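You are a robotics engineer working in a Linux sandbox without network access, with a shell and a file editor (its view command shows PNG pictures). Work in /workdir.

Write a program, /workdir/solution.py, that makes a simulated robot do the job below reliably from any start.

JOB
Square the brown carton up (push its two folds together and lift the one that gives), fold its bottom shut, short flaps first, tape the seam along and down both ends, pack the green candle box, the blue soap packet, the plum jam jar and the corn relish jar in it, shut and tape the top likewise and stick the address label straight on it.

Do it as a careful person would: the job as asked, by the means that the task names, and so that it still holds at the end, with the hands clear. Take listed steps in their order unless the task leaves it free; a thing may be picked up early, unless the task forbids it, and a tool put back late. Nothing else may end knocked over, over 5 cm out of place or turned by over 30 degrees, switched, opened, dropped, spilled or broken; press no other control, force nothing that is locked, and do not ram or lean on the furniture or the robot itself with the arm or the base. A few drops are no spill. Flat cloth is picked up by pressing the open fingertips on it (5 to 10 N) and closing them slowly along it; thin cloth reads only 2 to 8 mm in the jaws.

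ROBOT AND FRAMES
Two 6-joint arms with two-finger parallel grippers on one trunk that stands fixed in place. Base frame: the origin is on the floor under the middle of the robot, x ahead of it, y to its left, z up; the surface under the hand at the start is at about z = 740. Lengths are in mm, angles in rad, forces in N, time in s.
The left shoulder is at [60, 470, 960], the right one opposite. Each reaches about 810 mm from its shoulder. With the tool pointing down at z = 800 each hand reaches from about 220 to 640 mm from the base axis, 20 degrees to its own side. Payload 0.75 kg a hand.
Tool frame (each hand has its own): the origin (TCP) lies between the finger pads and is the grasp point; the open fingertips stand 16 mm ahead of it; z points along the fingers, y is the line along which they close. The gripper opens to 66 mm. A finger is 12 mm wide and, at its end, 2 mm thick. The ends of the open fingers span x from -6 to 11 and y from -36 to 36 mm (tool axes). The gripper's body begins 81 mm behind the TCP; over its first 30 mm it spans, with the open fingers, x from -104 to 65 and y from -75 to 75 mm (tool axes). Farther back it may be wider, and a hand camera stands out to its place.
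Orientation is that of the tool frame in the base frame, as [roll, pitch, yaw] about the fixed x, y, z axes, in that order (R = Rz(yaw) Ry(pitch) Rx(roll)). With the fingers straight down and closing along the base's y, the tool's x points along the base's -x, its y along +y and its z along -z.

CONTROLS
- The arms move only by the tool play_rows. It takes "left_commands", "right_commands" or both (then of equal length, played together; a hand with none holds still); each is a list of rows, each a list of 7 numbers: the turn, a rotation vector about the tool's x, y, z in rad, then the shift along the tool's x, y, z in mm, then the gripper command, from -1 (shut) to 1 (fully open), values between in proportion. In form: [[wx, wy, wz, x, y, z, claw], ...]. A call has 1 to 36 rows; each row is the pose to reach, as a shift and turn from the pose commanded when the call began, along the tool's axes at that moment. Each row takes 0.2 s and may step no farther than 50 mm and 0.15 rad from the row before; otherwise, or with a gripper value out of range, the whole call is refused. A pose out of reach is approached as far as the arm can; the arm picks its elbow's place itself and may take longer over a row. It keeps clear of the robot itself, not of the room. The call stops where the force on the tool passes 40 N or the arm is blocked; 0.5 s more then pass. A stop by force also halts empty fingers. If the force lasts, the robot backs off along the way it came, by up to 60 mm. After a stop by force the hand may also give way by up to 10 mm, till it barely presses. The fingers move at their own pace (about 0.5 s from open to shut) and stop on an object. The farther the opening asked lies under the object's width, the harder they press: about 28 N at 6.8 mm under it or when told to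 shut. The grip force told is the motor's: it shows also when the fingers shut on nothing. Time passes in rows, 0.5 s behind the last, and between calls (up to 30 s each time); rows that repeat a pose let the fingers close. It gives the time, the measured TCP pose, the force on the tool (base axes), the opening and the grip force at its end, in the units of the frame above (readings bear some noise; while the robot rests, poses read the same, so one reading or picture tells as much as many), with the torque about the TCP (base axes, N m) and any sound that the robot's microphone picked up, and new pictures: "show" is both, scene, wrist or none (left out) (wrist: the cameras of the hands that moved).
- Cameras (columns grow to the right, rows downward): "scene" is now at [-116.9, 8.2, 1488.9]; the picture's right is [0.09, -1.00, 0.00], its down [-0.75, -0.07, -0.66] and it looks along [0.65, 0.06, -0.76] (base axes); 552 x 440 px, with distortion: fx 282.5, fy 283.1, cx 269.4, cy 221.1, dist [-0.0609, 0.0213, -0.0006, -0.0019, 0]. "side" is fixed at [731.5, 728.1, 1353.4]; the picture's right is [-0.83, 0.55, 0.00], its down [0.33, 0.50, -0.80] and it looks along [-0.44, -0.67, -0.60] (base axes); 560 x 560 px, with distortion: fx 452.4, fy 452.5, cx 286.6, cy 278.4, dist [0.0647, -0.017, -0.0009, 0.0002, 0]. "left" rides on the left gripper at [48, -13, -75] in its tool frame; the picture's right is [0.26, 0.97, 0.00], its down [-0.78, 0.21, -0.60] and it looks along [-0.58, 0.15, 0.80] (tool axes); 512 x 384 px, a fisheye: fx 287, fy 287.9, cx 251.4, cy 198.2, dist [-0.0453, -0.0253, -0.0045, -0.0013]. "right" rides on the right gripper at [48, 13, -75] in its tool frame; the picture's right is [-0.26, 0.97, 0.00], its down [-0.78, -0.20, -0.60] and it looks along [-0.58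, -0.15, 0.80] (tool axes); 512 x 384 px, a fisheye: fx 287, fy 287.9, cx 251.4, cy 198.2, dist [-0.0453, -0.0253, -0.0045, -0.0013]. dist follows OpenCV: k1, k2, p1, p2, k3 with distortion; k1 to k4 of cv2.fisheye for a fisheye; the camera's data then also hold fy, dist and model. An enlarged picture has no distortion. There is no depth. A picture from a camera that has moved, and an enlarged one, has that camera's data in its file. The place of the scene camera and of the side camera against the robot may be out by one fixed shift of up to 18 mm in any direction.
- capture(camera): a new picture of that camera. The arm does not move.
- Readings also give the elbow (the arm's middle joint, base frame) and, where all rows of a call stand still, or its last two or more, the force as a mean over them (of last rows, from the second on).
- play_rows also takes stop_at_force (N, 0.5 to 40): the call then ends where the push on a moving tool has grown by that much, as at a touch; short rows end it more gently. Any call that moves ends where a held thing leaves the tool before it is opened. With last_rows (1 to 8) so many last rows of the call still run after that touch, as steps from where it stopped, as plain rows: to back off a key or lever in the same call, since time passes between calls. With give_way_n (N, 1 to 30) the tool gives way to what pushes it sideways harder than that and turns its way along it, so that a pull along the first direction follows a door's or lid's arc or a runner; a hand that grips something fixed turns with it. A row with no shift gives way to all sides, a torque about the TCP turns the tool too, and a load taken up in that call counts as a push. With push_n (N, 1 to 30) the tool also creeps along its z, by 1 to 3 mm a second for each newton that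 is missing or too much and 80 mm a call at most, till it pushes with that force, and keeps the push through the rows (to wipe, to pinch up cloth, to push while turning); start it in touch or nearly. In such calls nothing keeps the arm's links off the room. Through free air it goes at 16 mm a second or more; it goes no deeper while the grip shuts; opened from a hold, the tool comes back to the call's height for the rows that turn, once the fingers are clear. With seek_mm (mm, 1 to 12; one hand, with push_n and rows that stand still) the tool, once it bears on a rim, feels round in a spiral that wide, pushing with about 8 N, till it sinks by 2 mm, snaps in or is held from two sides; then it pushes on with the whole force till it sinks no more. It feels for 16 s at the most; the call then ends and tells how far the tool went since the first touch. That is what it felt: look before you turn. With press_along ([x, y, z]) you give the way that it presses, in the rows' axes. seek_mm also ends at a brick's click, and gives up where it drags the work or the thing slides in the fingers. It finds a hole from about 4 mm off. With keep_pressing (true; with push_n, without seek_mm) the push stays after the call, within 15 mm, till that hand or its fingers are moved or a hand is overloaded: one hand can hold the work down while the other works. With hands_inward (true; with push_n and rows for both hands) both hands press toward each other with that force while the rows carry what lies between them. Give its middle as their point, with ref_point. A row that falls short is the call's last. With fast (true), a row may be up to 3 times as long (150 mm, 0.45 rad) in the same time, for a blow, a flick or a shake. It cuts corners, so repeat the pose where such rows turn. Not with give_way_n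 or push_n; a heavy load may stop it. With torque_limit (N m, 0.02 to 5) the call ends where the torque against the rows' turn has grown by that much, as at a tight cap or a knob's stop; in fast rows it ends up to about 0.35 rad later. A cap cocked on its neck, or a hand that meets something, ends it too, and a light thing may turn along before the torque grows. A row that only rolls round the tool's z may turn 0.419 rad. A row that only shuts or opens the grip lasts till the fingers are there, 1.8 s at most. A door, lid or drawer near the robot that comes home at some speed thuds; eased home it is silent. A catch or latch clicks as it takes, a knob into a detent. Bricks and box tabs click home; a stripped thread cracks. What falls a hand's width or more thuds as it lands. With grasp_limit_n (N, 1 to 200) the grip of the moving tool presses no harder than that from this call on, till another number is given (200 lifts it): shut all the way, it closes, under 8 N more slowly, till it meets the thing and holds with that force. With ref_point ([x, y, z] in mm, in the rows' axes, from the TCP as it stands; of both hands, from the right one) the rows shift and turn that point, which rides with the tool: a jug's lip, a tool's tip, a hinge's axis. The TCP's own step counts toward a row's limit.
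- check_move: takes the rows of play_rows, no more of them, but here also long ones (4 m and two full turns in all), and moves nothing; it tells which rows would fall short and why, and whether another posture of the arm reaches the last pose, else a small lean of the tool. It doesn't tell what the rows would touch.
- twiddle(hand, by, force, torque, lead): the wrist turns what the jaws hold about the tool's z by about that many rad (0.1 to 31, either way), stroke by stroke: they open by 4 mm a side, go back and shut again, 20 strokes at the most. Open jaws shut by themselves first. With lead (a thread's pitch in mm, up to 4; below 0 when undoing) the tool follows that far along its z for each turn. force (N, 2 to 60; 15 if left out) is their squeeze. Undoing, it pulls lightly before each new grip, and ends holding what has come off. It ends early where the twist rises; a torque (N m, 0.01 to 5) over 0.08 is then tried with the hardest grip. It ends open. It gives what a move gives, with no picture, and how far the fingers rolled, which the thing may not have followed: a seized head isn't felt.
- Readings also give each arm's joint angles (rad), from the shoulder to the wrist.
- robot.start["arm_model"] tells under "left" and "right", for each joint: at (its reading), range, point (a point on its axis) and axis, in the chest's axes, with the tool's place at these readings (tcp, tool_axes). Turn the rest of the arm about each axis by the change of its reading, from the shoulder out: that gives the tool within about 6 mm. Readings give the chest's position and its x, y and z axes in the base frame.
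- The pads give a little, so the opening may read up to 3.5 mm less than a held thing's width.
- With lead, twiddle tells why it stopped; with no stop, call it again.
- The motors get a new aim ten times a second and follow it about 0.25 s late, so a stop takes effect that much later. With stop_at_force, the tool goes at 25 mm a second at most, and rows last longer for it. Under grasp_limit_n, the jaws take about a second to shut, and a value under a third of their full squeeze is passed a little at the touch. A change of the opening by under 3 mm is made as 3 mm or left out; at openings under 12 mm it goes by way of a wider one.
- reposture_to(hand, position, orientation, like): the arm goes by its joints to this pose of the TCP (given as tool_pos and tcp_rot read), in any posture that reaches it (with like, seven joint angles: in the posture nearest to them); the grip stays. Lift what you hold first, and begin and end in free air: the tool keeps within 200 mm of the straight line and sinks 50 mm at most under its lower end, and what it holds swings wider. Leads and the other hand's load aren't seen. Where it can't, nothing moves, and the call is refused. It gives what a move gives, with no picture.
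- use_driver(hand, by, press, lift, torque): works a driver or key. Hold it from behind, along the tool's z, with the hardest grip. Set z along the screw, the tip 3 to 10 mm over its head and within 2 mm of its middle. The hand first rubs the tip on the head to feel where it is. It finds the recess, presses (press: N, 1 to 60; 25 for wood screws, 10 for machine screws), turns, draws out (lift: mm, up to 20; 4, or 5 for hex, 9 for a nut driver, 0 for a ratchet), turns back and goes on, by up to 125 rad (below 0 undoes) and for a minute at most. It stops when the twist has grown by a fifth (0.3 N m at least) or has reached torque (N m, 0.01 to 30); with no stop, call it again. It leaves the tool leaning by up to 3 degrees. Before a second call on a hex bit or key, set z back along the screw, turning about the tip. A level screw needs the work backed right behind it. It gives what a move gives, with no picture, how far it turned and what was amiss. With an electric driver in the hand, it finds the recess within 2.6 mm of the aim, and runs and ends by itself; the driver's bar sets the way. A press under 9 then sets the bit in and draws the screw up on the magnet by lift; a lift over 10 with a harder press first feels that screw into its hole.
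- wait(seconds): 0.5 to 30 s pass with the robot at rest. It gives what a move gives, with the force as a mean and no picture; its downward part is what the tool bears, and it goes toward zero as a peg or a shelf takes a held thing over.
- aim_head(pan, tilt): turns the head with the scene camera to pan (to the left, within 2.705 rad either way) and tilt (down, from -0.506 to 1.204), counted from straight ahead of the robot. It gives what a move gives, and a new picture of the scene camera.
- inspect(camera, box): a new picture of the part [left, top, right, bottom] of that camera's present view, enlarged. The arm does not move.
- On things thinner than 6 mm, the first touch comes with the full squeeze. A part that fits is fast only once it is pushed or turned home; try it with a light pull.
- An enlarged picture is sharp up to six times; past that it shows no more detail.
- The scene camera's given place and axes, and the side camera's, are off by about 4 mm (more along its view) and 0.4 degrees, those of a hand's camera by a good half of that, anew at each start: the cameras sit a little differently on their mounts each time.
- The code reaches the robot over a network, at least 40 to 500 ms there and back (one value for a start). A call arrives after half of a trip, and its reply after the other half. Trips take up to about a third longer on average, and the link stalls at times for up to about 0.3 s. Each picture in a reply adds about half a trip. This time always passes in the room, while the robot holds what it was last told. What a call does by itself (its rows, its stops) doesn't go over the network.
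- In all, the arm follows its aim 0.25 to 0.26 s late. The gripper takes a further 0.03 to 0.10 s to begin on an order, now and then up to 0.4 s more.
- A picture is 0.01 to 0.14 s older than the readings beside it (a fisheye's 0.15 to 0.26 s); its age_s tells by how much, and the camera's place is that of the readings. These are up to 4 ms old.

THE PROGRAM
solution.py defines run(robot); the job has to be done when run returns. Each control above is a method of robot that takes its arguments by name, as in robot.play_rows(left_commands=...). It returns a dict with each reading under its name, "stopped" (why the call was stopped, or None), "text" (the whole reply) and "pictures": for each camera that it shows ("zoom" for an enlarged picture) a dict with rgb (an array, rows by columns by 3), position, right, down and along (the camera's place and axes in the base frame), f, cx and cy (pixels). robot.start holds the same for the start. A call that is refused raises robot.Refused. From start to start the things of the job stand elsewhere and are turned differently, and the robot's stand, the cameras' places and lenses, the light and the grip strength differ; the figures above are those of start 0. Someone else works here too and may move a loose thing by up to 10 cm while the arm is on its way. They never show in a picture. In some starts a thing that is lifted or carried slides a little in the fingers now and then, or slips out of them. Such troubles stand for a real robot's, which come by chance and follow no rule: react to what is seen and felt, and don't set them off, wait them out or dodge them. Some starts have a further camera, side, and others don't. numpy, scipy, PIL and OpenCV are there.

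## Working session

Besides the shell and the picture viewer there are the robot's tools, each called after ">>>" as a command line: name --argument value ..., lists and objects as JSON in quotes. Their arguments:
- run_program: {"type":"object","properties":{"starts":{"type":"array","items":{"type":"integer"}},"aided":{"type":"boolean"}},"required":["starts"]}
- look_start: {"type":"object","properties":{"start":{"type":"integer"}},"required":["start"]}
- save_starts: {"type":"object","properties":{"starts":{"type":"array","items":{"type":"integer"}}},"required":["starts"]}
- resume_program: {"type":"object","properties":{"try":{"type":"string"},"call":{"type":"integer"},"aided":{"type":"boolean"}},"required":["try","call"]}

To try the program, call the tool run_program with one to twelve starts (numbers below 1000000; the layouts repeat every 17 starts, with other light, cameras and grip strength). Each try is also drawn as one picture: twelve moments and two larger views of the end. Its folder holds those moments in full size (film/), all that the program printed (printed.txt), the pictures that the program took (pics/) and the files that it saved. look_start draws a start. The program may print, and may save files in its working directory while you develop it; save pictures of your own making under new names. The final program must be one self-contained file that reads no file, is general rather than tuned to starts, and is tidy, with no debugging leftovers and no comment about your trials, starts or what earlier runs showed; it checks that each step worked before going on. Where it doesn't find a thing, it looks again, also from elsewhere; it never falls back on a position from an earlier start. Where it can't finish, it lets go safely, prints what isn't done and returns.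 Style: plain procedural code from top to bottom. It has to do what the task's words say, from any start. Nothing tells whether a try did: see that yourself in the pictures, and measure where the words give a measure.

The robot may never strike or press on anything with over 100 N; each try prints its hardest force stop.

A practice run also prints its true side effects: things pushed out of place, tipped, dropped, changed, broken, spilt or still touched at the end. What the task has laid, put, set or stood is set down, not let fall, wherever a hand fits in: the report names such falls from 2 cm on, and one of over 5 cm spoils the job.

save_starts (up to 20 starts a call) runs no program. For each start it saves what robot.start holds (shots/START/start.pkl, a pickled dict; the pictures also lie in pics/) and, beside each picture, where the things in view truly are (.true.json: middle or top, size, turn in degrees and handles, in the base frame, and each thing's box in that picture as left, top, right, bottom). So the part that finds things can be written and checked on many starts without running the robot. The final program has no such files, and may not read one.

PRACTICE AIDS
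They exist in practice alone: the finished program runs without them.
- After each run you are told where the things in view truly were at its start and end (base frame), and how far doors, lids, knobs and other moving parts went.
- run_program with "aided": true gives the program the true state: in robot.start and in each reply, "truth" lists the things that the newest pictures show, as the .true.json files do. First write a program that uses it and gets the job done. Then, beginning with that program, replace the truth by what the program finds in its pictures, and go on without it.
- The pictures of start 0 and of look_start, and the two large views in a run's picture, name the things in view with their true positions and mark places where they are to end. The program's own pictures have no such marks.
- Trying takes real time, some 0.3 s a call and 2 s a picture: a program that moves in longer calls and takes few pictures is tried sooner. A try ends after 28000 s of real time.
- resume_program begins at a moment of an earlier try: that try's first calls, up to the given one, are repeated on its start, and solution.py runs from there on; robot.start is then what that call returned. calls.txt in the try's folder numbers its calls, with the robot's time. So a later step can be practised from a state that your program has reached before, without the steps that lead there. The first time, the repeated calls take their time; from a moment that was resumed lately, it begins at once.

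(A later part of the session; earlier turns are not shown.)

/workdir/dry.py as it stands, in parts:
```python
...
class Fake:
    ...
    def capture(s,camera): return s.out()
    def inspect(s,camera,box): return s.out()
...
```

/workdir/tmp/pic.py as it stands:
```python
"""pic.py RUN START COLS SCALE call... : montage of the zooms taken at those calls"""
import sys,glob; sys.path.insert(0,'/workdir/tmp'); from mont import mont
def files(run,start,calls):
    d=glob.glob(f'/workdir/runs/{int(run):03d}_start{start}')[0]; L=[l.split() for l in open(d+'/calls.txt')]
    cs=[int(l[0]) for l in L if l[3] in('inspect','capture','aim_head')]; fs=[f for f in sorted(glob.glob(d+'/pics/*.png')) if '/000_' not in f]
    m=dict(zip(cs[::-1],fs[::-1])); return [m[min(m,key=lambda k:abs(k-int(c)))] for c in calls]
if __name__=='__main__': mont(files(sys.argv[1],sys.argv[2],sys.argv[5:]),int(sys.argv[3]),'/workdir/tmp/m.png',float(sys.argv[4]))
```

>>> run_program --starts '[165,166,167,168,169,170,171,172,173,174,175,181]'

```text
start 165: the program ran to its end; ended at 1046 s after 578 calls; force stops 0; side effects: none; picture: runs/124_start165/film.png
truly, at the start (base frame, mm): brown carton middle [393.0, 115.0, 742.0], turned -89.0 degrees; green candle box middle [403.0, 466.0, 760.0], turned 85.0 degrees; brown carton inside top [349.0, 114.0, 828.0], turned -89.0 degrees; blue soap packet middle [370.0, 341.0, 755.0], turned 16.0 degrees; plum jam jar middle [307.0, 489.0, 773.0], turned -89.0 degrees; corn relish jar middle [279.0, 276.0, 773.0], turned -155.0 degrees; address label middle [428.0, -322.0, 815.0], turned -59.0 degrees; brown carton back wall middle [397.0, -55.0, 752.0], turned to 178.0 degrees (shut 90.0, open 0.0); brown carton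 back bottom flap middle [303.0, -57.0, 752.0], turned to 0.0 degrees (shut 90.0, open 0.0); brown carton right wall middle [397.0, -90.0, 745.0], turned to 2.0 degrees (shut 90.0, open 0.0); brown carton right bottom flap middle [307.0, -92.0, 745.0], turned to -0.0 degrees (shut 90.0, open 0.0); brown carton front bottom flap middle [299.0, 113.0, 742.0], turned to 0.0 degrees (shut 90.0, open 0.0); brown carton back top flap middle [490.0, -53.0, 752.0], turned to 0.0 degrees (shut 90.0, open 0.0); brown carton left wall middle [393.0, 150.0, 749.0], turned to 2.0 degrees (shut 90.0, open 0.0); brown carton left bottom flap middle [303.0, 148.0, 749.0], turned to 0.0 degrees (shut 90.0, open 0.0); brown carton front top flap middle [487.0, 117.0, 742.0], turned to 0.0 degrees (shut 90.0, open 0.0)
truly, at the end (base frame, mm): brown carton middle [323.0, 71.0, 792.0], turned 40.0 degrees; green candle box middle [444.0, -6.0, 767.0], turned -140.0 degrees; brown carton inside top [379.0, 4.0, 748.0], turned 40.0 degrees; blue soap packet middle [442.0, -12.0, 802.0], turned -140.0 degrees; plum jam jar middle [412.0, 68.0, 781.0], turned -139.0 degrees; corn relish jar middle [360.0, 23.0, 777.0], turned -110.0 degrees; address label middle [409.0, -30.0, 845.0], turned -52.0 degrees; label feeder middle [450.0, -308.0, 777.0], turned -59.0 degrees; red tape gun middle [547.0, 401.0, 769.0], turned -90.0 degrees
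truly, parts that move: brown carton back wall turns from 90 (shut) to 0 (open) degrees: 178 at the start, 45 to 178 on the way, 90.3 at the end; brown carton back bottom flap turns from 90 (shut) to 0 (open) degrees: 0 at the start, -12.7 to 90.5 on the way, 90 at the end; brown carton right wall turns from 90 (shut) to 0 (open) degrees: 2 at the start, 2 to 135 on the way, 89.7 at the end; brown carton right bottom flap turns from 90 (shut) to 0 (open) degrees: -0 at the start, -0 to 172 on the way, 89.7 at the end; brown carton front bottom flap turns from 90 (shut) to 0 (open) degrees: 0 at the start, -0.6 to 90.6 on the way, 90 at the end; brown carton back top flap turns from 90 (shut) to 0 (open) degrees: 0 at the start, -80.6 to 90.3 on the way, 90.2 at the end; brown carton left wall turns from 90 (shut) to 0 (open) degrees: 2 at the start, 2 to 135 on the way, 89.7 at the end; brown carton left bottom flap turns from 90 (shut) to 0 (open) degrees: 0 at the start, 0 to 168.7 on the way, 89.7 at the end
pack: stopped in row 6 (left hand): the held thing left the tool; the commanded pose is now the measured one
The carton is packed, taped and labelled.

start 166: the program ran to its end; ended at 1204 s after 618 calls; force stops 4, the hardest at 64 N; side effects: none; picture: runs/124_start166/film.png
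truly, at the start (base frame, mm): green candle box middle [461.0, 463.0, 760.0], turned -77.0 degrees; brown carton inside top [425.0, 98.0, 828.0], turned -109.0 degrees; blue soap packet middle [373.0, 302.0, 755.0], turned 78.0 degrees; plum jam jar middle [478.0, 327.0, 773.0], turned 92.0 degrees; corn relish jar middle [337.0, 486.0, 773.0], turned 129.0 degrees; address label middle [430.0, -314.0, 815.0], turned -68.0 degrees; brown carton back bottom flap middle [324.0, -47.0, 752.0], turned to 0.0 degrees (shut 90.0, open 0.0); brown carton back wall middle [413.0, -77.0, 752.0], turned to 178.0 degrees (shut 90.0, open 0.0); brown carton right bottom flap middle [316.0, -82.0, 745.0], turned to -0.0 degrees (shut 90.0, open 0.0); brown carton right wall middle [401.0, -111.0, 745.0], turned to 2.0 degrees (shut 90.0, open 0.0); brown carton front bottom flap middle [379.0, 114.0, 742.0], turned to 0.0 degrees (shut 90.0, open 0.0); brown carton left bottom flap middle [394.0, 146.0, 749.0], turned to 0.0 degrees (shut 90.0, open 0.0); brown carton back top flap middle [502.0, -108.0, 752.0], turned to 0.0 degrees (shut 90.0, open 0.0); brown carton left wall middle [479.0, 117.0, 749.0], turned to 2.0 degrees (shut 90.0, open 0.0); brown carton front top flap middle [556.0, 53.0, 742.0], turned to 0.0 degrees (shut 90.0, open 0.0); brown carton left top flap middle [564.0, 87.0, 749.0], turned to 0.0 degrees (shut 90.0, open 0.0)
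truly, at the end (base frame, mm): brown carton middle [344.0, 74.0, 792.0], turned 44.0 degrees; green candle box middle [467.0, 0.0, 767.0], turned 45.0 degrees; brown carton inside top [405.0, 12.0, 748.0], turned 44.0 degrees; blue soap packet middle [471.0, -5.0, 802.0], turned -135.0 degrees; plum jam jar middle [444.0, 78.0, 781.0], turned 88.0 degrees; corn relish jar middle [389.0, 27.0, 777.0], turned 115.0 degrees; address label middle [433.0, -17.0, 845.0], turned -47.0 degrees; label feeder middle [454.0, -304.0, 777.0], turned -68.0 degrees
truly, parts that move: brown carton back bottom flap turns from 90 (shut) to 0 (open) degrees: 0 at the start, -13 to 90.3 on the way, 90 at the end; brown carton back wall turns from 90 (shut) to 0 (open) degrees: 178 at the start, 45 to 178 on the way, 89.7 at the end; brown carton right bottom flap turns from 90 (shut) to 0 (open) degrees: -0 at the start, -0 to 172 on the way, 89.7 at the end; brown carton right wall turns from 90 (shut) to 0 (open) degrees: 2 at the start, 2 to 135 on the way, 90.3 at the end; brown carton front bottom flap turns from 90 (shut) to 0 (open) degrees: 0 at the start, -0.9 to 90.5 on the way, 90 at the end; brown carton left bottom flap turns from 90 (shut) to 0 (open) degrees: 0 at the start, 0 to 171.3 on the way, 89.7 at the end; brown carton back top flap turns from 90 (shut) to 0 (open) degrees: 0 at the start, -78.5 to 90.3 on the way, 90.2 at the end; brown carton left wall turns from 90 (shut) to 0 (open) degrees: 2 at the start, 2 to 135 on the way, 90.3 at the end
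open_carton: stopped in row 27 (left hand): the force on the tool passed its limit at 64 N (the readings are from after the stop); the commanded pose is now the measured one
stopped in row 6 (left hand): the force on the tool passed its limit at 46 N (the readings are from after the stop); the commanded pose is now the measured one
stopped in row 6 (left hand): the force on the tool passed its limit at 49 N (the readings are from after the stop); the commanded pose is now the measured one
stopped in row 6 (left hand): the force on the tool passed its limit at 42 N (the readings are from after the stop); the commanded pose is now the measured one
The carton is packed, taped and labelled.

start 167: the program ran to its end; ended at 1209 s after 634 calls; force stops 0; side effects: none; picture: runs/124_start167/film.png
truly, at the start (base frame, mm): brown carton middle [348.0, -29.0, 742.0], turned -78.0 degrees; green candle box middle [390.0, 375.0, 760.0], turned 84.0 degrees; brown carton inside top [305.0, -39.0, 828.0], turned -78.0 degrees; blue soap packet middle [288.0, 239.0, 755.0], turned 179.0 degrees; plum jam jar middle [315.0, 392.0, 773.0], turned -75.0 degrees; corn relish jar middle [335.0, 171.0, 773.0], turned -80.0 degrees; address label middle [536.0, -420.0, 815.0], turned -112.0 degrees; brown carton left bottom flap middle [253.0, -15.0, 749.0], turned to 0.0 degrees (shut 90.0, open 0.0); brown carton front bottom flap middle [257.0, -50.0, 742.0], turned to 0.0 degrees (shut 90.0, open 0.0); brown carton left wall middle [341.0, 5.0, 749.0], turned to 2.0 degrees (shut 90.0, open 0.0); brown carton left top flap middle [428.0, 24.0, 749.0], turned to 0.0 degrees (shut 90.0, open 0.0); brown carton back bottom flap middle [293.0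, -216.0, 752.0], turned to 0.0 degrees (shut 90.0, open 0.0); brown carton front top flap middle [440.0, -9.0, 742.0], turned to 0.0 degrees (shut 90.0, open 0.0); red tape gun middle [574.0, 343.0, 769.0], turned -61.0 degrees; brown carton back wall middle [385.0, -195.0, 752.0], turned to 178.0 degrees (shut 90.0, open 0.0); brown carton back top flap middle [476.0, -175.0, 752.0], turned to 0.0 degrees (shut 90.0, open 0.0)
truly, at the end (base frame, mm): brown carton middle [324.0, 66.0, 792.0], turned 42.0 degrees; green candle box middle [447.0, -13.0, 767.0], turned 43.0 degrees; brown carton inside top [382.0, 2.0, 748.0], turned 42.0 degrees; blue soap packet middle [454.0, -14.0, 802.0], turned 45.0 degrees; plum jam jar middle [422.0, 63.0, 781.0], turned -88.0 degrees; corn relish jar middle [373.0, 17.0, 777.0], turned 169.0 degrees; address label middle [416.0, -28.0, 845.0], turned -48.0 degrees; label feeder middle [561.0, -430.0, 777.0], turned -112.0 degrees
truly, parts that move: brown carton left bottom flap turns from 90 (shut) to 0 (open) degrees: 0 at the start, 0 to 172 on the way, 89.7 at the end; brown carton front bottom flap turns from 90 (shut) to 0 (open) degrees: 0 at the start, -0.8 to 90.6 on the way, 90 at the end; brown carton left wall turns from 90 (shut) to 0 (open) degrees: 2 at the start, 2 to 135 on the way, 89.7 at the end; brown carton left top flap turns from 90 (shut) to 0 (open) degrees: 0 at the start, 0 to 163.5 on the way, 89.9 at the end; brown carton back bottom flap turns from 90 (shut) to 0 (open) degrees: 0 at the start, -13.1 to 90.5 on the way, 90 at the end; brown carton front top flap turns from 90 (shut) to 0 (open) degrees: 0 at the start, -85.8 to 90.3 on the way, 90.1 at the end; brown carton back wall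 turns from 90 (shut) to 0 (open) degrees: 178 at the start, 45 to 178 on the way, 90.3 at the end; brown carton back top flap turns from 90 (shut) to 0 (open) degrees: 0 at the start, -79.8 to 90.3 on the way, 90.2 at the end
pack: stopped in row 5 (left hand): the held thing left the tool; the commanded pose is now the measured one
The carton is packed, taped and labelled.

start 168: the program ran to its end; ended at 1087 s after 589 calls; force stops 0; side effects: none; picture: runs/124_start168/film.png
truly, at the start (base frame, mm): brown carton middle [345.0, 48.0, 742.0], turned -75.0 degrees; green candle box middle [300.0, 455.0, 760.0], turned -8.0 degrees; brown carton inside top [302.0, 36.0, 828.0], turned -75.0 degrees; blue soap packet middle [450.0, 298.0, 755.0], turned -113.0 degrees; plum jam jar middle [313.0, 335.0, 773.0], turned -75.0 degrees; corn relish jar middle [274.0, 252.0, 773.0], turned -113.0 degrees; address label middle [401.0, -343.0, 815.0], turned -126.0 degrees; brown carton back wall middle [389.0, -116.0, 752.0], turned to 178.0 degrees (shut 90.0, open 0.0); brown carton back bottom flap middle [299.0, -141.0, 752.0], turned to 0.0 degrees (shut 90.0, open 0.0); brown carton front bottom flap middle [254.0, 23.0, 742.0], turned to 0.0 degrees (shut 90.0, open 0.0); brown carton left wall middle [336.0, 81.0, 749.0], turned to 2.0 degrees (shut 90.0, open 0.0); brown carton back top flap middle [480.0, -92.0, 752.0], turned to 0.0 degrees (shut 90.0, open 0.0); brown carton left bottom flap middle [249.0, 58.0, 749.0], turned to 0.0 degrees (shut 90.0, open 0.0); brown carton front top flap middle [435.0, 72.0, 742.0], turned to 0.0 degrees (shut 90.0, open 0.0); brown carton left top flap middle [422.0, 105.0, 749.0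], turned to 0.0 degrees (shut 90.0, open 0.0); red tape gun middle [586.0, 379.0, 769.0], turned -81.0 degrees
truly, at the end (base frame, mm): brown carton middle [314.0, 90.0, 792.0], turned 41.0 degrees; green candle box middle [436.0, 5.0, 767.0], turned -140.0 degrees; brown carton inside top [370.0, 24.0, 748.0], turned 41.0 degrees; blue soap packet middle [436.0, 5.0, 802.0], turned 42.0 degrees; plum jam jar middle [407.0, 84.0, 781.0], turned -97.0 degrees; address label middle [405.0, -2.0, 845.0], turned -48.0 degrees; label feeder middle [421.0, -358.0, 777.0], turned -126.0 degrees
truly, parts that move: brown carton back wall turns from 90 (shut) to 0 (open) degrees: 178 at the start, 45 to 178 on the way, 91.9 at the end; brown carton back bottom flap turns from 90 (shut) to 0 (open) degrees: 0 at the start, -12.9 to 90.3 on the way, 90 at the end; brown carton front bottom flap turns from 90 (shut) to 0 (open) degrees: 0 at the start, -1.5 to 90.3 on the way, 90 at the end; brown carton left wall turns from 90 (shut) to 0 (open) degrees: 2 at the start, 2 to 135 on the way, 88.1 at the end; brown carton back top flap turns from 90 (shut) to 0 (open) degrees: 0 at the start, -83.1 to 90.3 on the way, 90.2 at the end; brown carton left bottom flap turns from 90 (shut) to 0 (open) degrees: 0 at the start, 0 to 169.8 on the way, 89.7 at the end; brown carton front top flap turns from 90 (shut) to 0 (open) degrees: 0 at the start, -85.6 to 90.3 on the way, 90.1 at the end; brown carton left top flap turns from 90 (shut) to 0 (open) degrees: 0 at the start, 0 to 160.9 on the way, 90 at the end
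The carton is packed, taped and labelled.

start 169: the program ran to its end; ended at 1142 s after 572 calls; force stops 0; side effects: none; picture: runs/124_start169/film.png
truly, at the start (base frame, mm): brown carton middle [359.0, 124.0, 742.0], turned -88.0 degrees; green candle box middle [450.0, 439.0, 760.0], turned -88.0 degrees; brown carton inside top [315.0, 122.0, 828.0], turned -88.0 degrees; blue soap packet middle [396.0, 326.0, 755.0], turned 16.0 degrees; plum jam jar middle [299.0, 486.0, 773.0], turned -104.0 degrees; corn relish jar middle [288.0, 373.0, 773.0], turned 111.0 degrees; address label middle [448.0, -246.0, 815.0], turned -77.0 degrees; label feeder middle [474.0, -240.0, 777.0], turned -77.0 degrees; red tape gun middle [585.0, 490.0, 769.0], turned -95.0 degrees; brown carton left wall middle [358.0, 159.0, 749.0], turned to 2.0 degrees (shut 90.0, open 0.0); brown carton left bottom flap middle [268.0, 156.0, 749.0], turned to 0.0 degrees (shut 90.0, open 0.0); brown carton left top flap middle [448.0, 162.0, 749.0], turned to 0.0 degrees (shut 90.0, open 0.0); brown carton front bottom flap middle [266.0, 121.0, 742.0], turned to 0.0 degrees (shut 90.0, open 0.0); brown carton front top flap middle [453.0, 127.0, 742.0], turned to 0.0 degrees (shut 90.0, open 0.0)
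truly, at the end (base frame, mm): brown carton middle [301.0, 96.0, 792.0], turned 41.0 degrees; green candle box middle [417.0, 10.0, 767.0], turned 42.0 degrees; brown carton inside top [358.0, 31.0, 748.0], turned 41.0 degrees; blue soap packet middle [414.0, 8.0, 802.0], turned 44.0 degrees; plum jam jar middle [385.0, 90.0, 781.0], turned 118.0 degrees; corn relish jar middle [336.0, 44.0, 777.0], turned 122.0 degrees; address label middle [387.0, 0.0, 845.0], turned -45.0 degrees; red tape gun middle [589.0, 498.0, 769.0], turned -94.0 degrees
truly, parts that move: brown carton left wall turns from 90 (shut) to 0 (open) degrees: 2 at the start, 2 to 135 on the way, 90 at the end; brown carton left bottom flap turns from 90 (shut) to 0 (open) degrees: 0 at the start, 0 to 172 on the way, 89.7 at the end; brown carton left top flap turns from 90 (shut) to 0 (open) degrees: 0 at the start, 0 to 162.3 on the way, 89.9 at the end; brown carton front bottom flap turns from 90 (shut) to 0 (open) degrees: 0 at the start, -0.9 to 90.5 on the way, 90 at the end; brown carton front top flap turns from 90 (shut) to 0 (open) degrees: 0 at the start, -87.1 to 90.3 on the way, 90.1 at the end; brown carton back wall turns from 90 (shut) to 0 (open) degrees: 178 at the start, 45 to 178 on the way, 90 at the end; brown carton back top flap turns from 90 (shut) to 0 (open) degrees: 0 at the start, -78.9 to 90.3 on the way, 90.2 at the end; brown carton right wall turns from 90 (shut) to 0 (open) degrees: 2 at the start, 2 to 130 on the way, 90 at the end
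The carton is packed, taped and labelled.

start 170: the program ran to its end; ended at 647 s after 322 calls; force stops 0; side effects: farm carton front bottom is still touched; picture: runs/124_start170/film.png
truly, at the start (base frame, mm): brown carton middle [330.0, 102.0, 742.0], turned -85.0 degrees; green candle box middle [404.0, 404.0, 760.0], turned -83.0 degrees; brown carton inside top [286.0, 98.0, 828.0], turned -85.0 degrees; blue soap packet middle [418.0, 279.0, 755.0], turned 7.0 degrees; plum jam jar middle [293.0, 464.0, 773.0], turned -162.0 degrees; corn relish jar middle [319.0, 370.0, 773.0], turned -106.0 degrees; address label middle [419.0, -360.0, 815.0], turned -74.0 degrees; brown carton front bottom flap middle [237.0, 94.0, 742.0], turned to 0.0 degrees (shut 90.0, open 0.0); brown carton left bottom flap middle [237.0, 129.0, 749.0], turned to 0.0 degrees (shut 90.0, open 0.0); brown carton back bottom flap middle [252.0, -75.0, 752.0], turned to 0.0 degrees (shut 90.0, open 0.0); brown carton back wall middle [345.0, -67.0, 752.0], turned to 178.0 degrees (shut 90.0, open 0.0); brown carton left wall middle [327.0, 137.0, 749.0], turned to 2.0 degrees (shut 90.0, open 0.0); brown carton front top flap middle [423.0, 111.0, 742.0], turned to 0.0 degrees (shut 90.0, open 0.0); brown carton left top flap middle [416.0, 146.0, 749.0], turned to 0.0 degrees (shut 90.0, open 0.0); brown carton back top flap middle [439.0, -58.0, 752.0], turned to 0.0 degrees (shut 90.0, open 0.0); red tape gun middle [596.0, 426.0, 769.0], turned -77.0 degrees
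truly, at the end (base frame, mm): brown carton middle [333.0, -48.0, 788.0], turned -109.0 degrees; green candle box middle [404.0, 404.0, 760.0], turned -83.0 degrees; brown carton inside top [304.0, -4.0, 870.0], turned -109.0 degrees; blue soap packet middle [481.0, 324.0, 755.0], turned 7.0 degrees; plum jam jar middle [293.0, 464.0, 773.0], turned -162.0 degrees; corn relish jar middle [319.0, 370.0, 773.0], turned -106.0 degrees; address label middle [419.0, -360.0, 815.0], turned -74.0 degrees; label feeder middle [444.0, -353.0, 777.0], turned -74.0 degrees; brown carton right top flap middle [393.0, -156.0, 910.0], turned to 1.3 degrees (shut 90.0, open 0.0)
truly, parts that move: brown carton front bottom flap turns from 90 (shut) to 0 (open) degrees: 0 at the start, -2.6 to 3.7 on the way, 3.7 at the end; brown carton left bottom flap turns from 90 (shut) to 0 (open) degrees: 0 at the start, 0 to 149.4 on the way, 78.6 at the end; brown carton back bottom flap turns from 90 (shut) to 0 (open) degrees: 0 at the start, -13.8 to 30.7 on the way, 12 at the end; brown carton back wall turns from 90 (shut) to 0 (open) degrees: 178 at the start, 45 to 178 on the way, 90 at the end; brown carton left wall turns from 90 (shut) to 0 (open) degrees: 2 at the start, 2 to 135 on the way, 90 at the end; brown carton front top flap turns from 90 (shut) to 0 (open) degrees: 0 at the start, -3.1 to 1.8 on the way, -1.1 at the end; brown carton left top flap turns from 90 (shut) to 0 (open) degrees: 0 at the start, 0 to 1.4 on the way, 1 at the end; brown carton back top flap turns from 90 (shut) to 0 (open) degrees: 0 at the start, -0.2 to 14 on the way, 3 at the end
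seal: stopped in row 22 (right hand): the arm was blocked; the commanded pose is now the measured one
seal: the carton is not to be seen
seal: the carton is not to be seen
seal: the carton is not to be seen
seal: the carton is not to be seen
seal: the carton is not to be seen
Not done: shutting and taping the bottom, turning the carton over, packing the green candle box, packing the blue soap packet, packing the plum jam jar, packing the corn relish jar, shutting and taping the top, sticking the label on, putting the tape gun back

start 171: the program ran to its end; ended at 1215 s after 563 calls; force stops 0; side effects: none; picture: runs/124_start171/film.png
truly, at the start (base frame, mm): brown carton middle [415.0, 105.0, 742.0], turned -90.0 degrees; green candle box middle [333.0, 484.0, 760.0], turned -99.0 degrees; brown carton inside top [370.0, 105.0, 828.0], turned -90.0 degrees; blue soap packet middle [410.0, 298.0, 755.0], turned -4.0 degrees; plum jam jar middle [335.0, 375.0, 773.0], turned 77.0 degrees; corn relish jar middle [324.0, 295.0, 773.0], turned -175.0 degrees; address label middle [495.0, -300.0, 815.0], turned -90.0 degrees; brown carton back bottom flap middle [321.0, -65.0, 752.0], turned to 0.0 degrees (shut 90.0, open 0.0); brown carton back wall middle [415.0, -65.0, 752.0], turned to 178.0 degrees (shut 90.0, open 0.0); brown carton front bottom flap middle [321.0, 105.0, 742.0], turned to 0.0 degrees (shut 90.0, open 0.0); brown carton left bottom flap middle [325.0, 140.0, 749.0], turned to 0.0 degrees (shut 90.0, open 0.0); brown carton left wall middle [415.0, 140.0, 749.0], turned to 2.0 degrees (shut 90.0, open 0.0); brown carton back top flap middle [509.0, -65.0, 752.0], turned to 0.0 degrees (shut 90.0, open 0.0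); brown carton front top flap middle [509.0, 105.0, 742.0], turned to 0.0 degrees (shut 90.0, open 0.0); brown carton left top flap middle [505.0, 140.0, 749.0], turned to 0.0 degrees (shut 90.0, open 0.0); red tape gun middle [550.0, 406.0, 769.0], turned -82.0 degrees
truly, at the end (base frame, mm): brown carton middle [299.0, 85.0, 792.0], turned 42.0 degrees; green candle box middle [417.0, 4.0, 766.0], turned 46.0 degrees; brown carton inside top [358.0, 21.0, 748.0], turned 42.0 degrees; blue soap packet middle [419.0, 1.0, 802.0], turned -139.0 degrees; plum jam jar middle [391.0, 82.0, 781.0], turned -121.0 degrees; corn relish jar middle [340.0, 39.0, 777.0], turned -164.0 degrees; address label middle [393.0, -11.0, 845.0], turned -46.0 degrees; red tape gun middle [554.0, 402.0, 769.0], turned -81.0 degrees
truly, parts that move: brown carton back bottom flap turns from 90 (shut) to 0 (open) degrees: 0 at the start, -14.7 to 90.4 on the way, 90 at the end; brown carton back wall turns from 90 (shut) to 0 (open) degrees: 178 at the start, 45 to 178 on the way, 92.3 at the end; brown carton front bottom flap turns from 90 (shut) to 0 (open) degrees: 0 at the start, -0.8 to 90.4 on the way, 90 at the end; brown carton left bottom flap turns from 90 (shut) to 0 (open) degrees: 0 at the start, 0 to 172 on the way, 89.7 at the end; brown carton left wall turns from 90 (shut) to 0 (open) degrees: 2 at the start, 2 to 135 on the way, 87.7 at the end; brown carton back top flap turns from 90 (shut) to 0 (open) degrees: 0 at the start, -78.2 to 90.3 on the way, 90.2 at the end; brown carton front top flap turns from 90 (shut) to 0 (open) degrees: 0 at the start, -85.3 to 90.3 on the way, 90.1 at the end; brown carton left top flap turns from 90 (shut) to 0 (open)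 degrees: 0 at the start, 0 to 158.4 on the way, 89.9 at the end
The carton is packed, taped and labelled.

start 172: the program ran to its end; ended at 1252 s after 617 calls; force stops 0; side effects: none; picture: runs/124_start172/film.png
truly, at the start (base frame, mm): brown carton middle [426.0, 11.0, 742.0], turned -86.0 degrees; green candle box middle [463.0, 357.0, 760.0], turned -48.0 degrees; brown carton inside top [382.0, 7.0, 828.0], turned -86.0 degrees; blue soap packet middle [468.0, 209.0, 755.0], turned 14.0 degrees; plum jam jar middle [332.0, 316.0, 773.0], turned -75.0 degrees; corn relish jar middle [377.0, 233.0, 773.0], turned -95.0 degrees; address label middle [472.0, -403.0, 815.0], turned -129.0 degrees; brown carton back bottom flap middle [345.0, -166.0, 752.0], turned to 0.0 degrees (shut 90.0, open 0.0); brown carton back wall middle [439.0, -159.0, 752.0], turned to 178.0 degrees (shut 90.0, open 0.0); brown carton front bottom flap middle [332.0, 4.0, 742.0], turned to 0.0 degrees (shut 90.0, open 0.0); brown carton left bottom flap middle [334.0, 39.0, 749.0], turned to 0.0 degrees (shut 90.0, open 0.0); brown carton left wall middle [423.0, 46.0, 749.0], turned to 2.0 degrees (shut 90.0, open 0.0); brown carton back top flap middle [532.0, -152.0, 752.0], turned to 0.0 degrees (shut 90.0, open 0.0); brown carton front top flap middle [520.0, 17.0, 742.0], turned to 0.0 degrees (shut 90.0, open 0.0); brown carton left top flap middle [513.0, 52.0, 749.0], turned to 0.0 degrees (shut 90.0, open 0.0); label feeder middle [493.0, -419.0, 777.0], turned -129.0 degrees
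truly, at the end (base frame, mm): brown carton middle [319.0, 71.0, 792.0], turned 46.0 degrees; green candle box middle [446.0, -11.0, 767.0], turned 46.0 degrees; brown carton inside top [381.0, 11.0, 748.0], turned 46.0 degrees; blue soap packet middle [445.0, -8.0, 802.0], turned -138.0 degrees; plum jam jar middle [414.0, 73.0, 781.0], turned -91.0 degrees; corn relish jar middle [363.0, 21.0, 777.0], turned -77.0 degrees; address label middle [418.0, -16.0, 845.0], turned -44.0 degrees; label feeder middle [493.0, -419.0, 777.0], turned -129.0 degrees
truly, parts that move: brown carton back bottom flap turns from 90 (shut) to 0 (open) degrees: 0 at the start, -13 to 90.6 on the way, 90 at the end; brown carton back wall turns from 90 (shut) to 0 (open) degrees: 178 at the start, 45 to 178 on the way, 89.5 at the end; brown carton front bottom flap turns from 90 (shut) to 0 (open) degrees: 0 at the start, -1.1 to 90.8 on the way, 90 at the end; brown carton left bottom flap turns from 90 (shut) to 0 (open) degrees: 0 at the start, 0 to 172 on the way, 89.7 at the end; brown carton left wall turns from 90 (shut) to 0 (open) degrees: 2 at the start, 2 to 135 on the way, 90.5 at the end; brown carton back top flap turns from 90 (shut) to 0 (open) degrees: 0 at the start, -78.7 to 90.2 on the way, 90.2 at the end; brown carton front top flap turns from 90 (shut) to 0 (open) degrees: 0 at the start, -84.9 to 90.3 on the way, 90.1 at the end; brown carton left top flap turns from 90 (shut) to 0 (open) degrees: 0 at the start, 0 to 164 on the way, 89.9 at the end
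The carton is packed, taped and labelled.

start 173: the program ran to its end; ended at 1103 s after 591 calls; force stops 0; side effects: none; picture: runs/124_start173/film.png
truly, at the start (base frame, mm): brown carton middle [415.0, 5.0, 742.0], turned -90.0 degrees; green candle box middle [415.0, 325.0, 760.0], turned 98.0 degrees; brown carton inside top [370.0, 5.0, 828.0], turned -90.0 degrees; blue soap packet middle [410.0, 198.0, 755.0], turned -4.0 degrees; plum jam jar middle [311.0, 368.0, 773.0], turned 159.0 degrees; corn relish jar middle [305.0, 205.0, 773.0], turned -90.0 degrees; address label middle [495.0, -400.0, 815.0], turned -90.0 degrees; brown carton front bottom flap middle [321.0, 5.0, 742.0], turned to 0.0 degrees (shut 90.0, open 0.0); brown carton left bottom flap middle [325.0, 40.0, 749.0], turned to 0.0 degrees (shut 90.0, open 0.0); brown carton back bottom flap middle [321.0, -165.0, 752.0], turned to 0.0 degrees (shut 90.0, open 0.0); brown carton back wall middle [415.0, -165.0, 752.0], turned to 178.0 degrees (shut 90.0, open 0.0); brown carton left wall middle [415.0, 40.0, 749.0], turned to 2.0 degrees (shut 90.0, open 0.0); brown carton front top flap middle [509.0, 5.0, 742.0], turned to 0.0 degrees (shut 90.0, open 0.0); brown carton left top flap middle [505.0, 40.0, 749.0], turned to 0.0 degrees (shut 90.0, open 0.0); brown carton back top flap middle [509.0, -165.0, 752.0], turned to 0.0 degrees (shut 90.0, open 0.0); red tape gun middle [550.0, 306.0, 769.0], turned -82.0 degrees
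truly, at the end (base frame, mm): brown carton middle [319.0, 92.0, 792.0], turned 40.0 degrees; green candle box middle [433.0, 9.0, 767.0], turned -135.0 degrees; brown carton inside top [375.0, 26.0, 748.0], turned 40.0 degrees; blue soap packet middle [442.0, 4.0, 802.0], turned -139.0 degrees; plum jam jar middle [415.0, 84.0, 781.0], turned 110.0 degrees; corn relish jar middle [360.0, 40.0, 777.0], turned -84.0 degrees; address label middle [405.0, -4.0, 845.0], turned -49.0 degrees; label feeder middle [521.0, -400.0, 777.0], turned -90.0 degrees
truly, parts that move: brown carton front bottom flap turns from 90 (shut) to 0 (open) degrees: 0 at the start, -0.6 to 90.4 on the way, 90 at the end; brown carton left bottom flap turns from 90 (shut) to 0 (open) degrees: 0 at the start, 0 to 171.2 on the way, 89.7 at the end; brown carton back bottom flap turns from 90 (shut) to 0 (open) degrees: 0 at the start, -12.6 to 90.3 on the way, 90 at the end; brown carton back wall turns from 90 (shut) to 0 (open) degrees: 178 at the start, 45 to 178 on the way, 91.9 at the end; brown carton left wall turns from 90 (shut) to 0 (open) degrees: 2 at the start, 2 to 135 on the way, 88.1 at the end; brown carton front top flap turns from 90 (shut) to 0 (open) degrees: 0 at the start, -87.6 to 90.3 on the way, 90.1 at the end; brown carton left top flap turns from 90 (shut) to 0 (open) degrees: 0 at the start, 0 to 161.9 on the way, 90 at the end; brown carton back top flap turns from 90 (shut) to 0 (open) degrees: 0 at the start, -80.1 to 90.3 on the way, 90.2 at the end
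The carton is packed, taped and labelled.

start 174: the program ran to its end; ended at 1211 s after 614 calls; force stops 0; side effects: none; picture: runs/124_start174/film.png
truly, at the start (base frame, mm): brown carton middle [339.0, 39.0, 742.0], turned -77.0 degrees; green candle box middle [309.0, 364.0, 760.0], turned -99.0 degrees; brown carton inside top [296.0, 29.0, 828.0], turned -77.0 degrees; blue soap packet middle [314.0, 245.0, 755.0], turned 4.0 degrees; plum jam jar middle [228.0, 348.0, 773.0], turned 45.0 degrees; corn relish jar middle [223.0, 235.0, 773.0], turned -61.0 degrees; address label middle [408.0, -361.0, 815.0], turned -88.0 degrees; brown carton back wall middle [378.0, -127.0, 752.0], turned to 178.0 degrees (shut 90.0, open 0.0); brown carton back bottom flap middle [286.0, -148.0, 752.0], turned to 0.0 degrees (shut 90.0, open 0.0); brown carton back top flap middle [469.0, -105.0, 752.0], turned to 0.0 degrees (shut 90.0, open 0.0); brown carton left wall middle [331.0, 73.0, 749.0], turned to 2.0 degrees (shut 90.0, open 0.0); brown carton front bottom flap middle [248.0, 17.0, 742.0], turned to 0.0 degrees (shut 90.0, open 0.0); brown carton front top flap middle [431.0, 60.0, 742.0], turned to 0.0 degrees (shut 90.0, open 0.0); brown carton left bottom flap middle [244.0, 53.0, 749.0], turned to 0.0 degrees (shut 90.0, open 0.0); brown carton left top flap middle [419.0, 93.0, 749.0], turned to 0.0 degrees (shut 90.0, open 0.0); red tape gun middle [451.0, 422.0, 769.0], turned -97.0 degrees
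truly, at the end (base frame, mm): brown carton middle [319.0, 90.0, 792.0], turned 48.0 degrees; green candle box middle [450.0, 24.0, 767.0], turned 48.0 degrees; brown carton inside top [383.0, 32.0, 748.0], turned 48.0 degrees; blue soap packet middle [454.0, 20.0, 802.0], turned 50.0 degrees; plum jam jar middle [416.0, 97.0, 781.0], turned -85.0 degrees; corn relish jar middle [371.0, 47.0, 777.0], turned -13.0 degrees; address label middle [416.0, 4.0, 845.0], turned -40.0 degrees; red tape gun middle [451.0, 419.0, 769.0], turned -97.0 degrees; label feeder middle [434.0, -360.0, 777.0], turned -88.0 degrees
truly, parts that move: brown carton back wall turns from 90 (shut) to 0 (open) degrees: 178 at the start, 45 to 178 on the way, 88.3 at the end; brown carton back bottom flap turns from 90 (shut) to 0 (open) degrees: 0 at the start, -11.1 to 90.3 on the way, 90 at the end; brown carton back top flap turns from 90 (shut) to 0 (open) degrees: 0 at the start, -76 to 90.3 on the way, 90.2 at the end; brown carton left wall turns from 90 (shut) to 0 (open) degrees: 2 at the start, 2 to 135 on the way, 91.7 at the end; brown carton front bottom flap turns from 90 (shut) to 0 (open) degrees: 0 at the start, -1 to 90.4 on the way, 90 at the end; brown carton front top flap turns from 90 (shut) to 0 (open) degrees: 0 at the start, -84.9 to 90.3 on the way, 90.1 at the end; brown carton left bottom flap turns from 90 (shut) to 0 (open) degrees: 0 at the start, 0 to 172 on the way, 89.7 at the end; brown carton left top flap turns from 90 (shut) to 0 (open) degrees: 0 at the start, 0 to 162.3 on the way, 90 at the end
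The carton is packed, taped and labelled.

start 175: the program ran to its end; ended at 1423 s after 644 calls; force stops 0; side effects: none; picture: runs/124_start175/film.png
truly, at the start (base frame, mm): brown carton middle [315.0, 105.0, 742.0], turned -90.0 degrees; green candle box middle [301.0, 426.0, 760.0], turned 119.0 degrees; brown carton inside top [270.0, 105.0, 828.0], turned -90.0 degrees; blue soap packet middle [302.0, 311.0, 755.0], turned -111.0 degrees; plum jam jar middle [205.0, 405.0, 773.0], turned -90.0 degrees; corn relish jar middle [205.0, 305.0, 773.0], turned -90.0 degrees; address label middle [395.0, -300.0, 815.0], turned -90.0 degrees; label feeder middle [421.0, -300.0, 777.0], turned -90.0 degrees; red tape gun middle [450.0, 406.0, 769.0], turned -82.0 degrees; brown carton left wall middle [315.0, 140.0, 749.0], turned to 2.0 degrees (shut 90.0, open 0.0)
truly, at the end (base frame, mm): brown carton middle [308.0, 98.0, 792.0], turned 49.0 degrees; green candle box middle [441.0, 37.0, 767.0], turned 49.0 degrees; brown carton inside top [373.0, 41.0, 748.0], turned 49.0 degrees; blue soap packet middle [445.0, 35.0, 802.0], turned 49.0 degrees; plum jam jar middle [401.0, 107.0, 781.0], turned 171.0 degrees; corn relish jar middle [354.0, 54.0, 777.0], turned -43.0 degrees; address label middle [404.0, 14.0, 845.0], turned -39.0 degrees; red tape gun middle [459.0, 429.0, 769.0], turned -91.0 degrees; label feeder middle [421.0, -300.0, 777.0], turned -90.0 degrees
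truly, parts that move: brown carton left wall turns from 90 (shut) to 0 (open) degrees: 2 at the start, 2 to 135 on the way, 90 at the end; brown carton left top flap turns from 90 (shut) to 0 (open) degrees: 0 at the start, 0 to 162.8 on the way, 89.9 at the end; brown carton front top flap turns from 90 (shut) to 0 (open) degrees: 0 at the start, -81.6 to 90.3 on the way, 90.1 at the end; brown carton left bottom flap turns from 90 (shut) to 0 (open) degrees: 0 at the start, 0 to 172 on the way, 89.7 at the end; brown carton back wall turns from 90 (shut) to 0 (open) degrees: 178 at the start, 45 to 178 on the way, 90 at the end; brown carton back top flap turns from 90 (shut) to 0 (open) degrees: 0 at the start, -78 to 90.3 on the way, 90.2 at the end; brown carton right wall turns from 90 (shut) to 0 (open) degrees: 2 at the start, 2 to 135 on the way, 90 at the end; brown carton back bottom flap turns from 90 (shut) to 0 (open) degrees: 0 at the start, -12.3 to 90.7 on the way, 90 at the end
The carton is packed, taped and labelled.

start 181: the program ran to its end; ended at 1327 s after 668 calls; force stops 0; side effects: none; picture: runs/124_start181/film.png
truly, at the start (base frame, mm): brown carton middle [322.0, 52.0, 742.0], turned -80.0 degrees; green candle box middle [359.0, 437.0, 760.0], turned -92.0 degrees; brown carton inside top [278.0, 45.0, 828.0], turned -80.0 degrees; blue soap packet middle [363.0, 340.0, 755.0], turned -1.0 degrees; plum jam jar middle [282.0, 440.0, 773.0], turned -179.0 degrees; corn relish jar middle [273.0, 312.0, 773.0], turned -25.0 degrees; address label middle [407.0, -308.0, 815.0], turned -123.0 degrees; brown carton back wall middle [351.0, -115.0, 752.0], turned to 178.0 degrees (shut 90.0, open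 0.0); brown carton left wall middle [316.0, 87.0, 749.0], turned to 2.0 degrees (shut 90.0, open 0.0); brown carton back top flap middle [443.0, -99.0, 752.0], turned to 0.0 degrees (shut 90.0, open 0.0); brown carton front top flap middle [414.0, 68.0, 742.0], turned to 0.0 degrees (shut 90.0, open 0.0); brown carton left top flap middle [405.0, 102.0, 749.0], turned to 0.0 degrees (shut 90.0, open 0.0); brown carton back bottom flap middle [258.0, -131.0, 752.0], turned to 0.0 degrees (shut 90.0, open 0.0); brown carton front bottom flap middle [229.0, 37.0, 742.0], turned to 0.0 degrees (shut 90.0, open 0.0); brown carton left bottom flap middle [227.0, 72.0, 749.0], turned to 0.0 degrees (shut 90.0, open 0.0); brown carton right bottom flap middle [268.0, -165.0, 745.0], turned to -0.0 degrees (shut 90.0, open 0.0)
truly, at the end (base frame, mm): brown carton middle [316.0, 84.0, 792.0], turned 40.0 degrees; green candle box middle [437.0, -1.0, 767.0], turned 40.0 degrees; brown carton inside top [372.0, 18.0, 748.0], turned 40.0 degrees; blue soap packet middle [430.0, -6.0, 801.0], turned 42.0 degrees; plum jam jar middle [407.0, 77.0, 781.0], turned 99.0 degrees; corn relish jar middle [353.0, 32.0, 777.0], turned 15.0 degrees; address label middle [402.0, -7.0, 845.0], turned -48.0 degrees; label feeder middle [429.0, -322.0, 777.0], turned -123.0 degrees; red tape gun middle [513.0, 446.0, 769.0], turned -101.0 degrees
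truly, parts that move: brown carton back wall turns from 90 (shut) to 0 (open) degrees: 178 at the start, 45 to 178 on the way, 92.1 at the end; brown carton left wall turns from 90 (shut) to 0 (open) degrees: 2 at the start, 2 to 135 on the way, 87.9 at the end; brown carton back top flap turns from 90 (shut) to 0 (open) degrees: 0 at the start, -79.9 to 90.3 on the way, 90.2 at the end; brown carton front top flap turns from 90 (shut) to 0 (open) degrees: 0 at the start, -81.8 to 90.3 on the way, 90.1 at the end; brown carton left top flap turns from 90 (shut) to 0 (open) degrees: 0 at the start, 0 to 158.3 on the way, 90 at the end; brown carton back bottom flap turns from 90 (shut) to 0 (open) degrees: 0 at the start, -13.8 to 90.3 on the way, 90 at the end; brown carton front bottom flap turns from 90 (shut) to 0 (open) degrees: 0 at the start, -0.5 to 90.4 on the way, 90 at the end; brown carton left bottom flap turns from 90 (shut) to 0 (open) degrees: 0 at the start, 0 to 172 on the way, 89.7 at the end
seal: stopped in row 5 (left hand): the arm was blocked; the commanded pose is now the measured one
The carton is packed, taped and labelled.
```

```bash
cd /workdir; cp solution.py fallback_124.py; cat > tmp/cl.py <<'EOF'
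"""cl.py RUN START a b : calls with their durations"""
import sys,glob
L=[l.split() for l in open(glob.glob(f'/workdir/runs/{int(sys.argv[1]):03d}_start{sys.argv[2]}')[0]+'/calls.txt')]
print(' '.join(f"{l[0]}:{float(l[1])-float(p[1]):.1f}{'' if l[3]=='play_rows' else l[3][0]}" for p,l in zip(L,L[1:]) if int(sys.argv[3])<=int(l[0])<=int(sys.argv[4])))
EOF
python3 tmp/cl.py 124 170 125 260; python3 tmp/pic.py 124 170 8 0.36 $(awk '$4=="inspect" && $1>128 && $1<270 {print $1}' runs/124_start170/calls.txt | head -40)
```

```text
125:2.0 126:2.3 127:1.9 128:1.5 129:1.1 130:1.6 131:3.1 132:1.4 133:4.7 134:1.7 135:1.0 136:1.1 137:1.1 138:1.0 139:1.1 140:1.1 141:1.6 142:1.4 143:1.0 144:2.3 145:0.5i 146:5.8 147:0.4i 148:1.3 149:1.7 150:1.8 151:0.4i 152:5.6 153:4.8 154:0.3i 155:1.5 156:1.0 157:1.7 158:1.6 159:1.7 160:5.1 161:5.4 162:1.9 163:2.7 164:1.7 165:0.4i 166:6.7 167:0.4i 168:1.4 169:1.6 170:1.9 171:1.2 172:0.4i 173:7.3 174:0.3i 175:1.4 176:1.1 177:7.1 178:0.3i 179:5.0 180:0.4i 181:1.9 182:0.3i 183:1.4 184:1.1 185:6.9 186:0.4i 187:4.5 188:1.9 189:1.6 190:5.2 191:0.4i 192:1.6 193:1.0 194:1.3 195:1.2 196:6.7 197:5.3 198:1.2 199:6.7 200:0.4i 201:1.4 202:1.1 203:1.2 204:6.9 205:1.4 206:4.7 207:0.3i 208:4.9 209:0.3i 210:1.4 211:1.0 212:1.1 213:1.1 214:1.7 215:2.1 216:1.5 217:1.9 218:1.5 219:0.3i 220:7.4 221:4.6 222:0.3i 223:1.4 224:1.2 225:5.2 226:1.5 227:1.7 228:1.6 229:1.6 230:7.9 231:5.3 232:4.9 233:0.4i 234:0.6i 235:0.7i 236:0.9i 237:4.6 238:1.4w 239:0.4c 240:4.2 241:4.5 242:1.4w 243:0.3c 244:4.3 245:1.8 246:1.7 247:1.5 248:1.6 249:1.9 250:1.9 251:0.4i 252:0.7i 253:0.6i 254:0.9i 255:4.7 256:1.3w 257:0.3c 258:4.4 259:4.5 260:1.4w
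```

View /workdir/tmp/m.png

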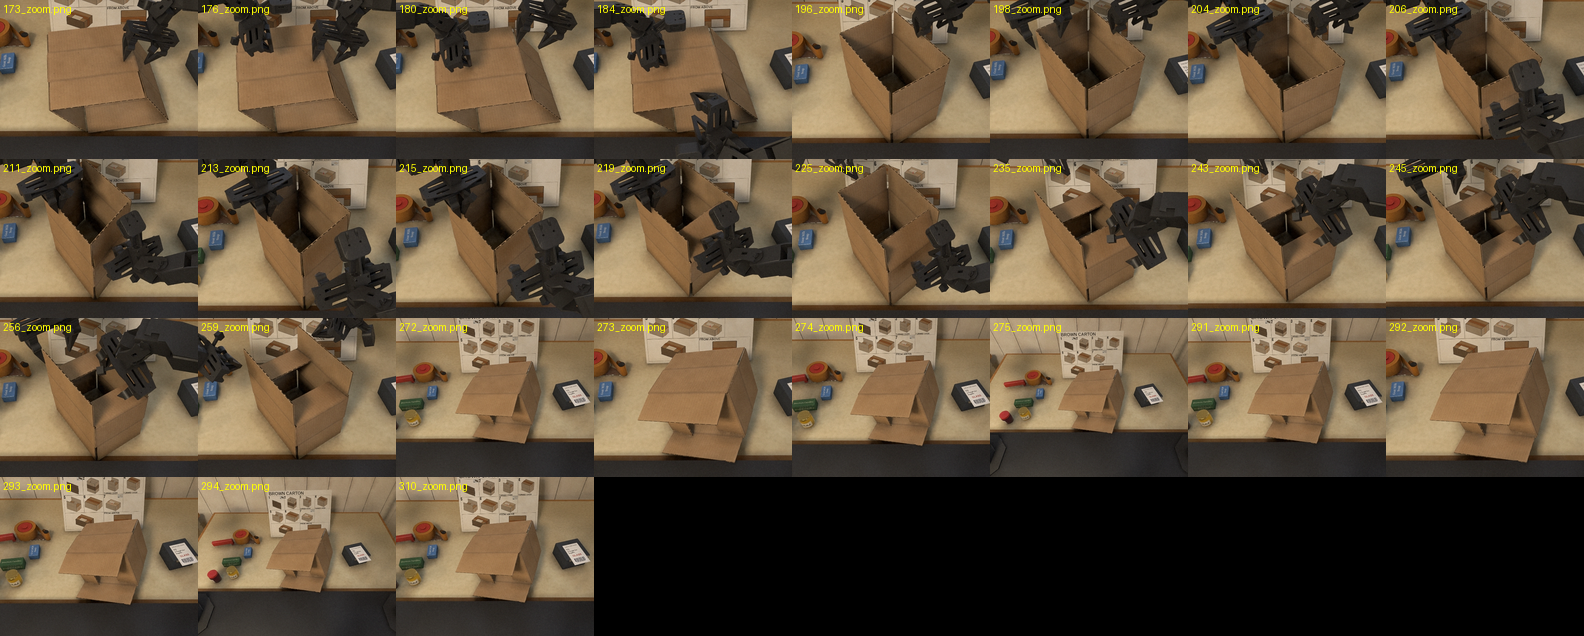

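```bash
cd /workdir && python3 tmp/pic.py 124 170 3 0.9 200 207 209 219 222 191 && cat > solution.py <<'EOF'
def run(robot):
    print(robot.start['text'][:700])
    r = robot.inspect(camera='scene', box=[180, 120, 400, 300])
    for t in r.get('truth', []):
        if 'bottom' in t['name'] or t['name'] == 'brown carton': print(t['name'], t.get('now'), t['centre'], t.get('tilt'), t.get('yaw'))
    robot.capture(camera='left'); robot.capture(camera='right')
EOF
cp solution.py tmp/probe.py
```

```text
(no output)
```

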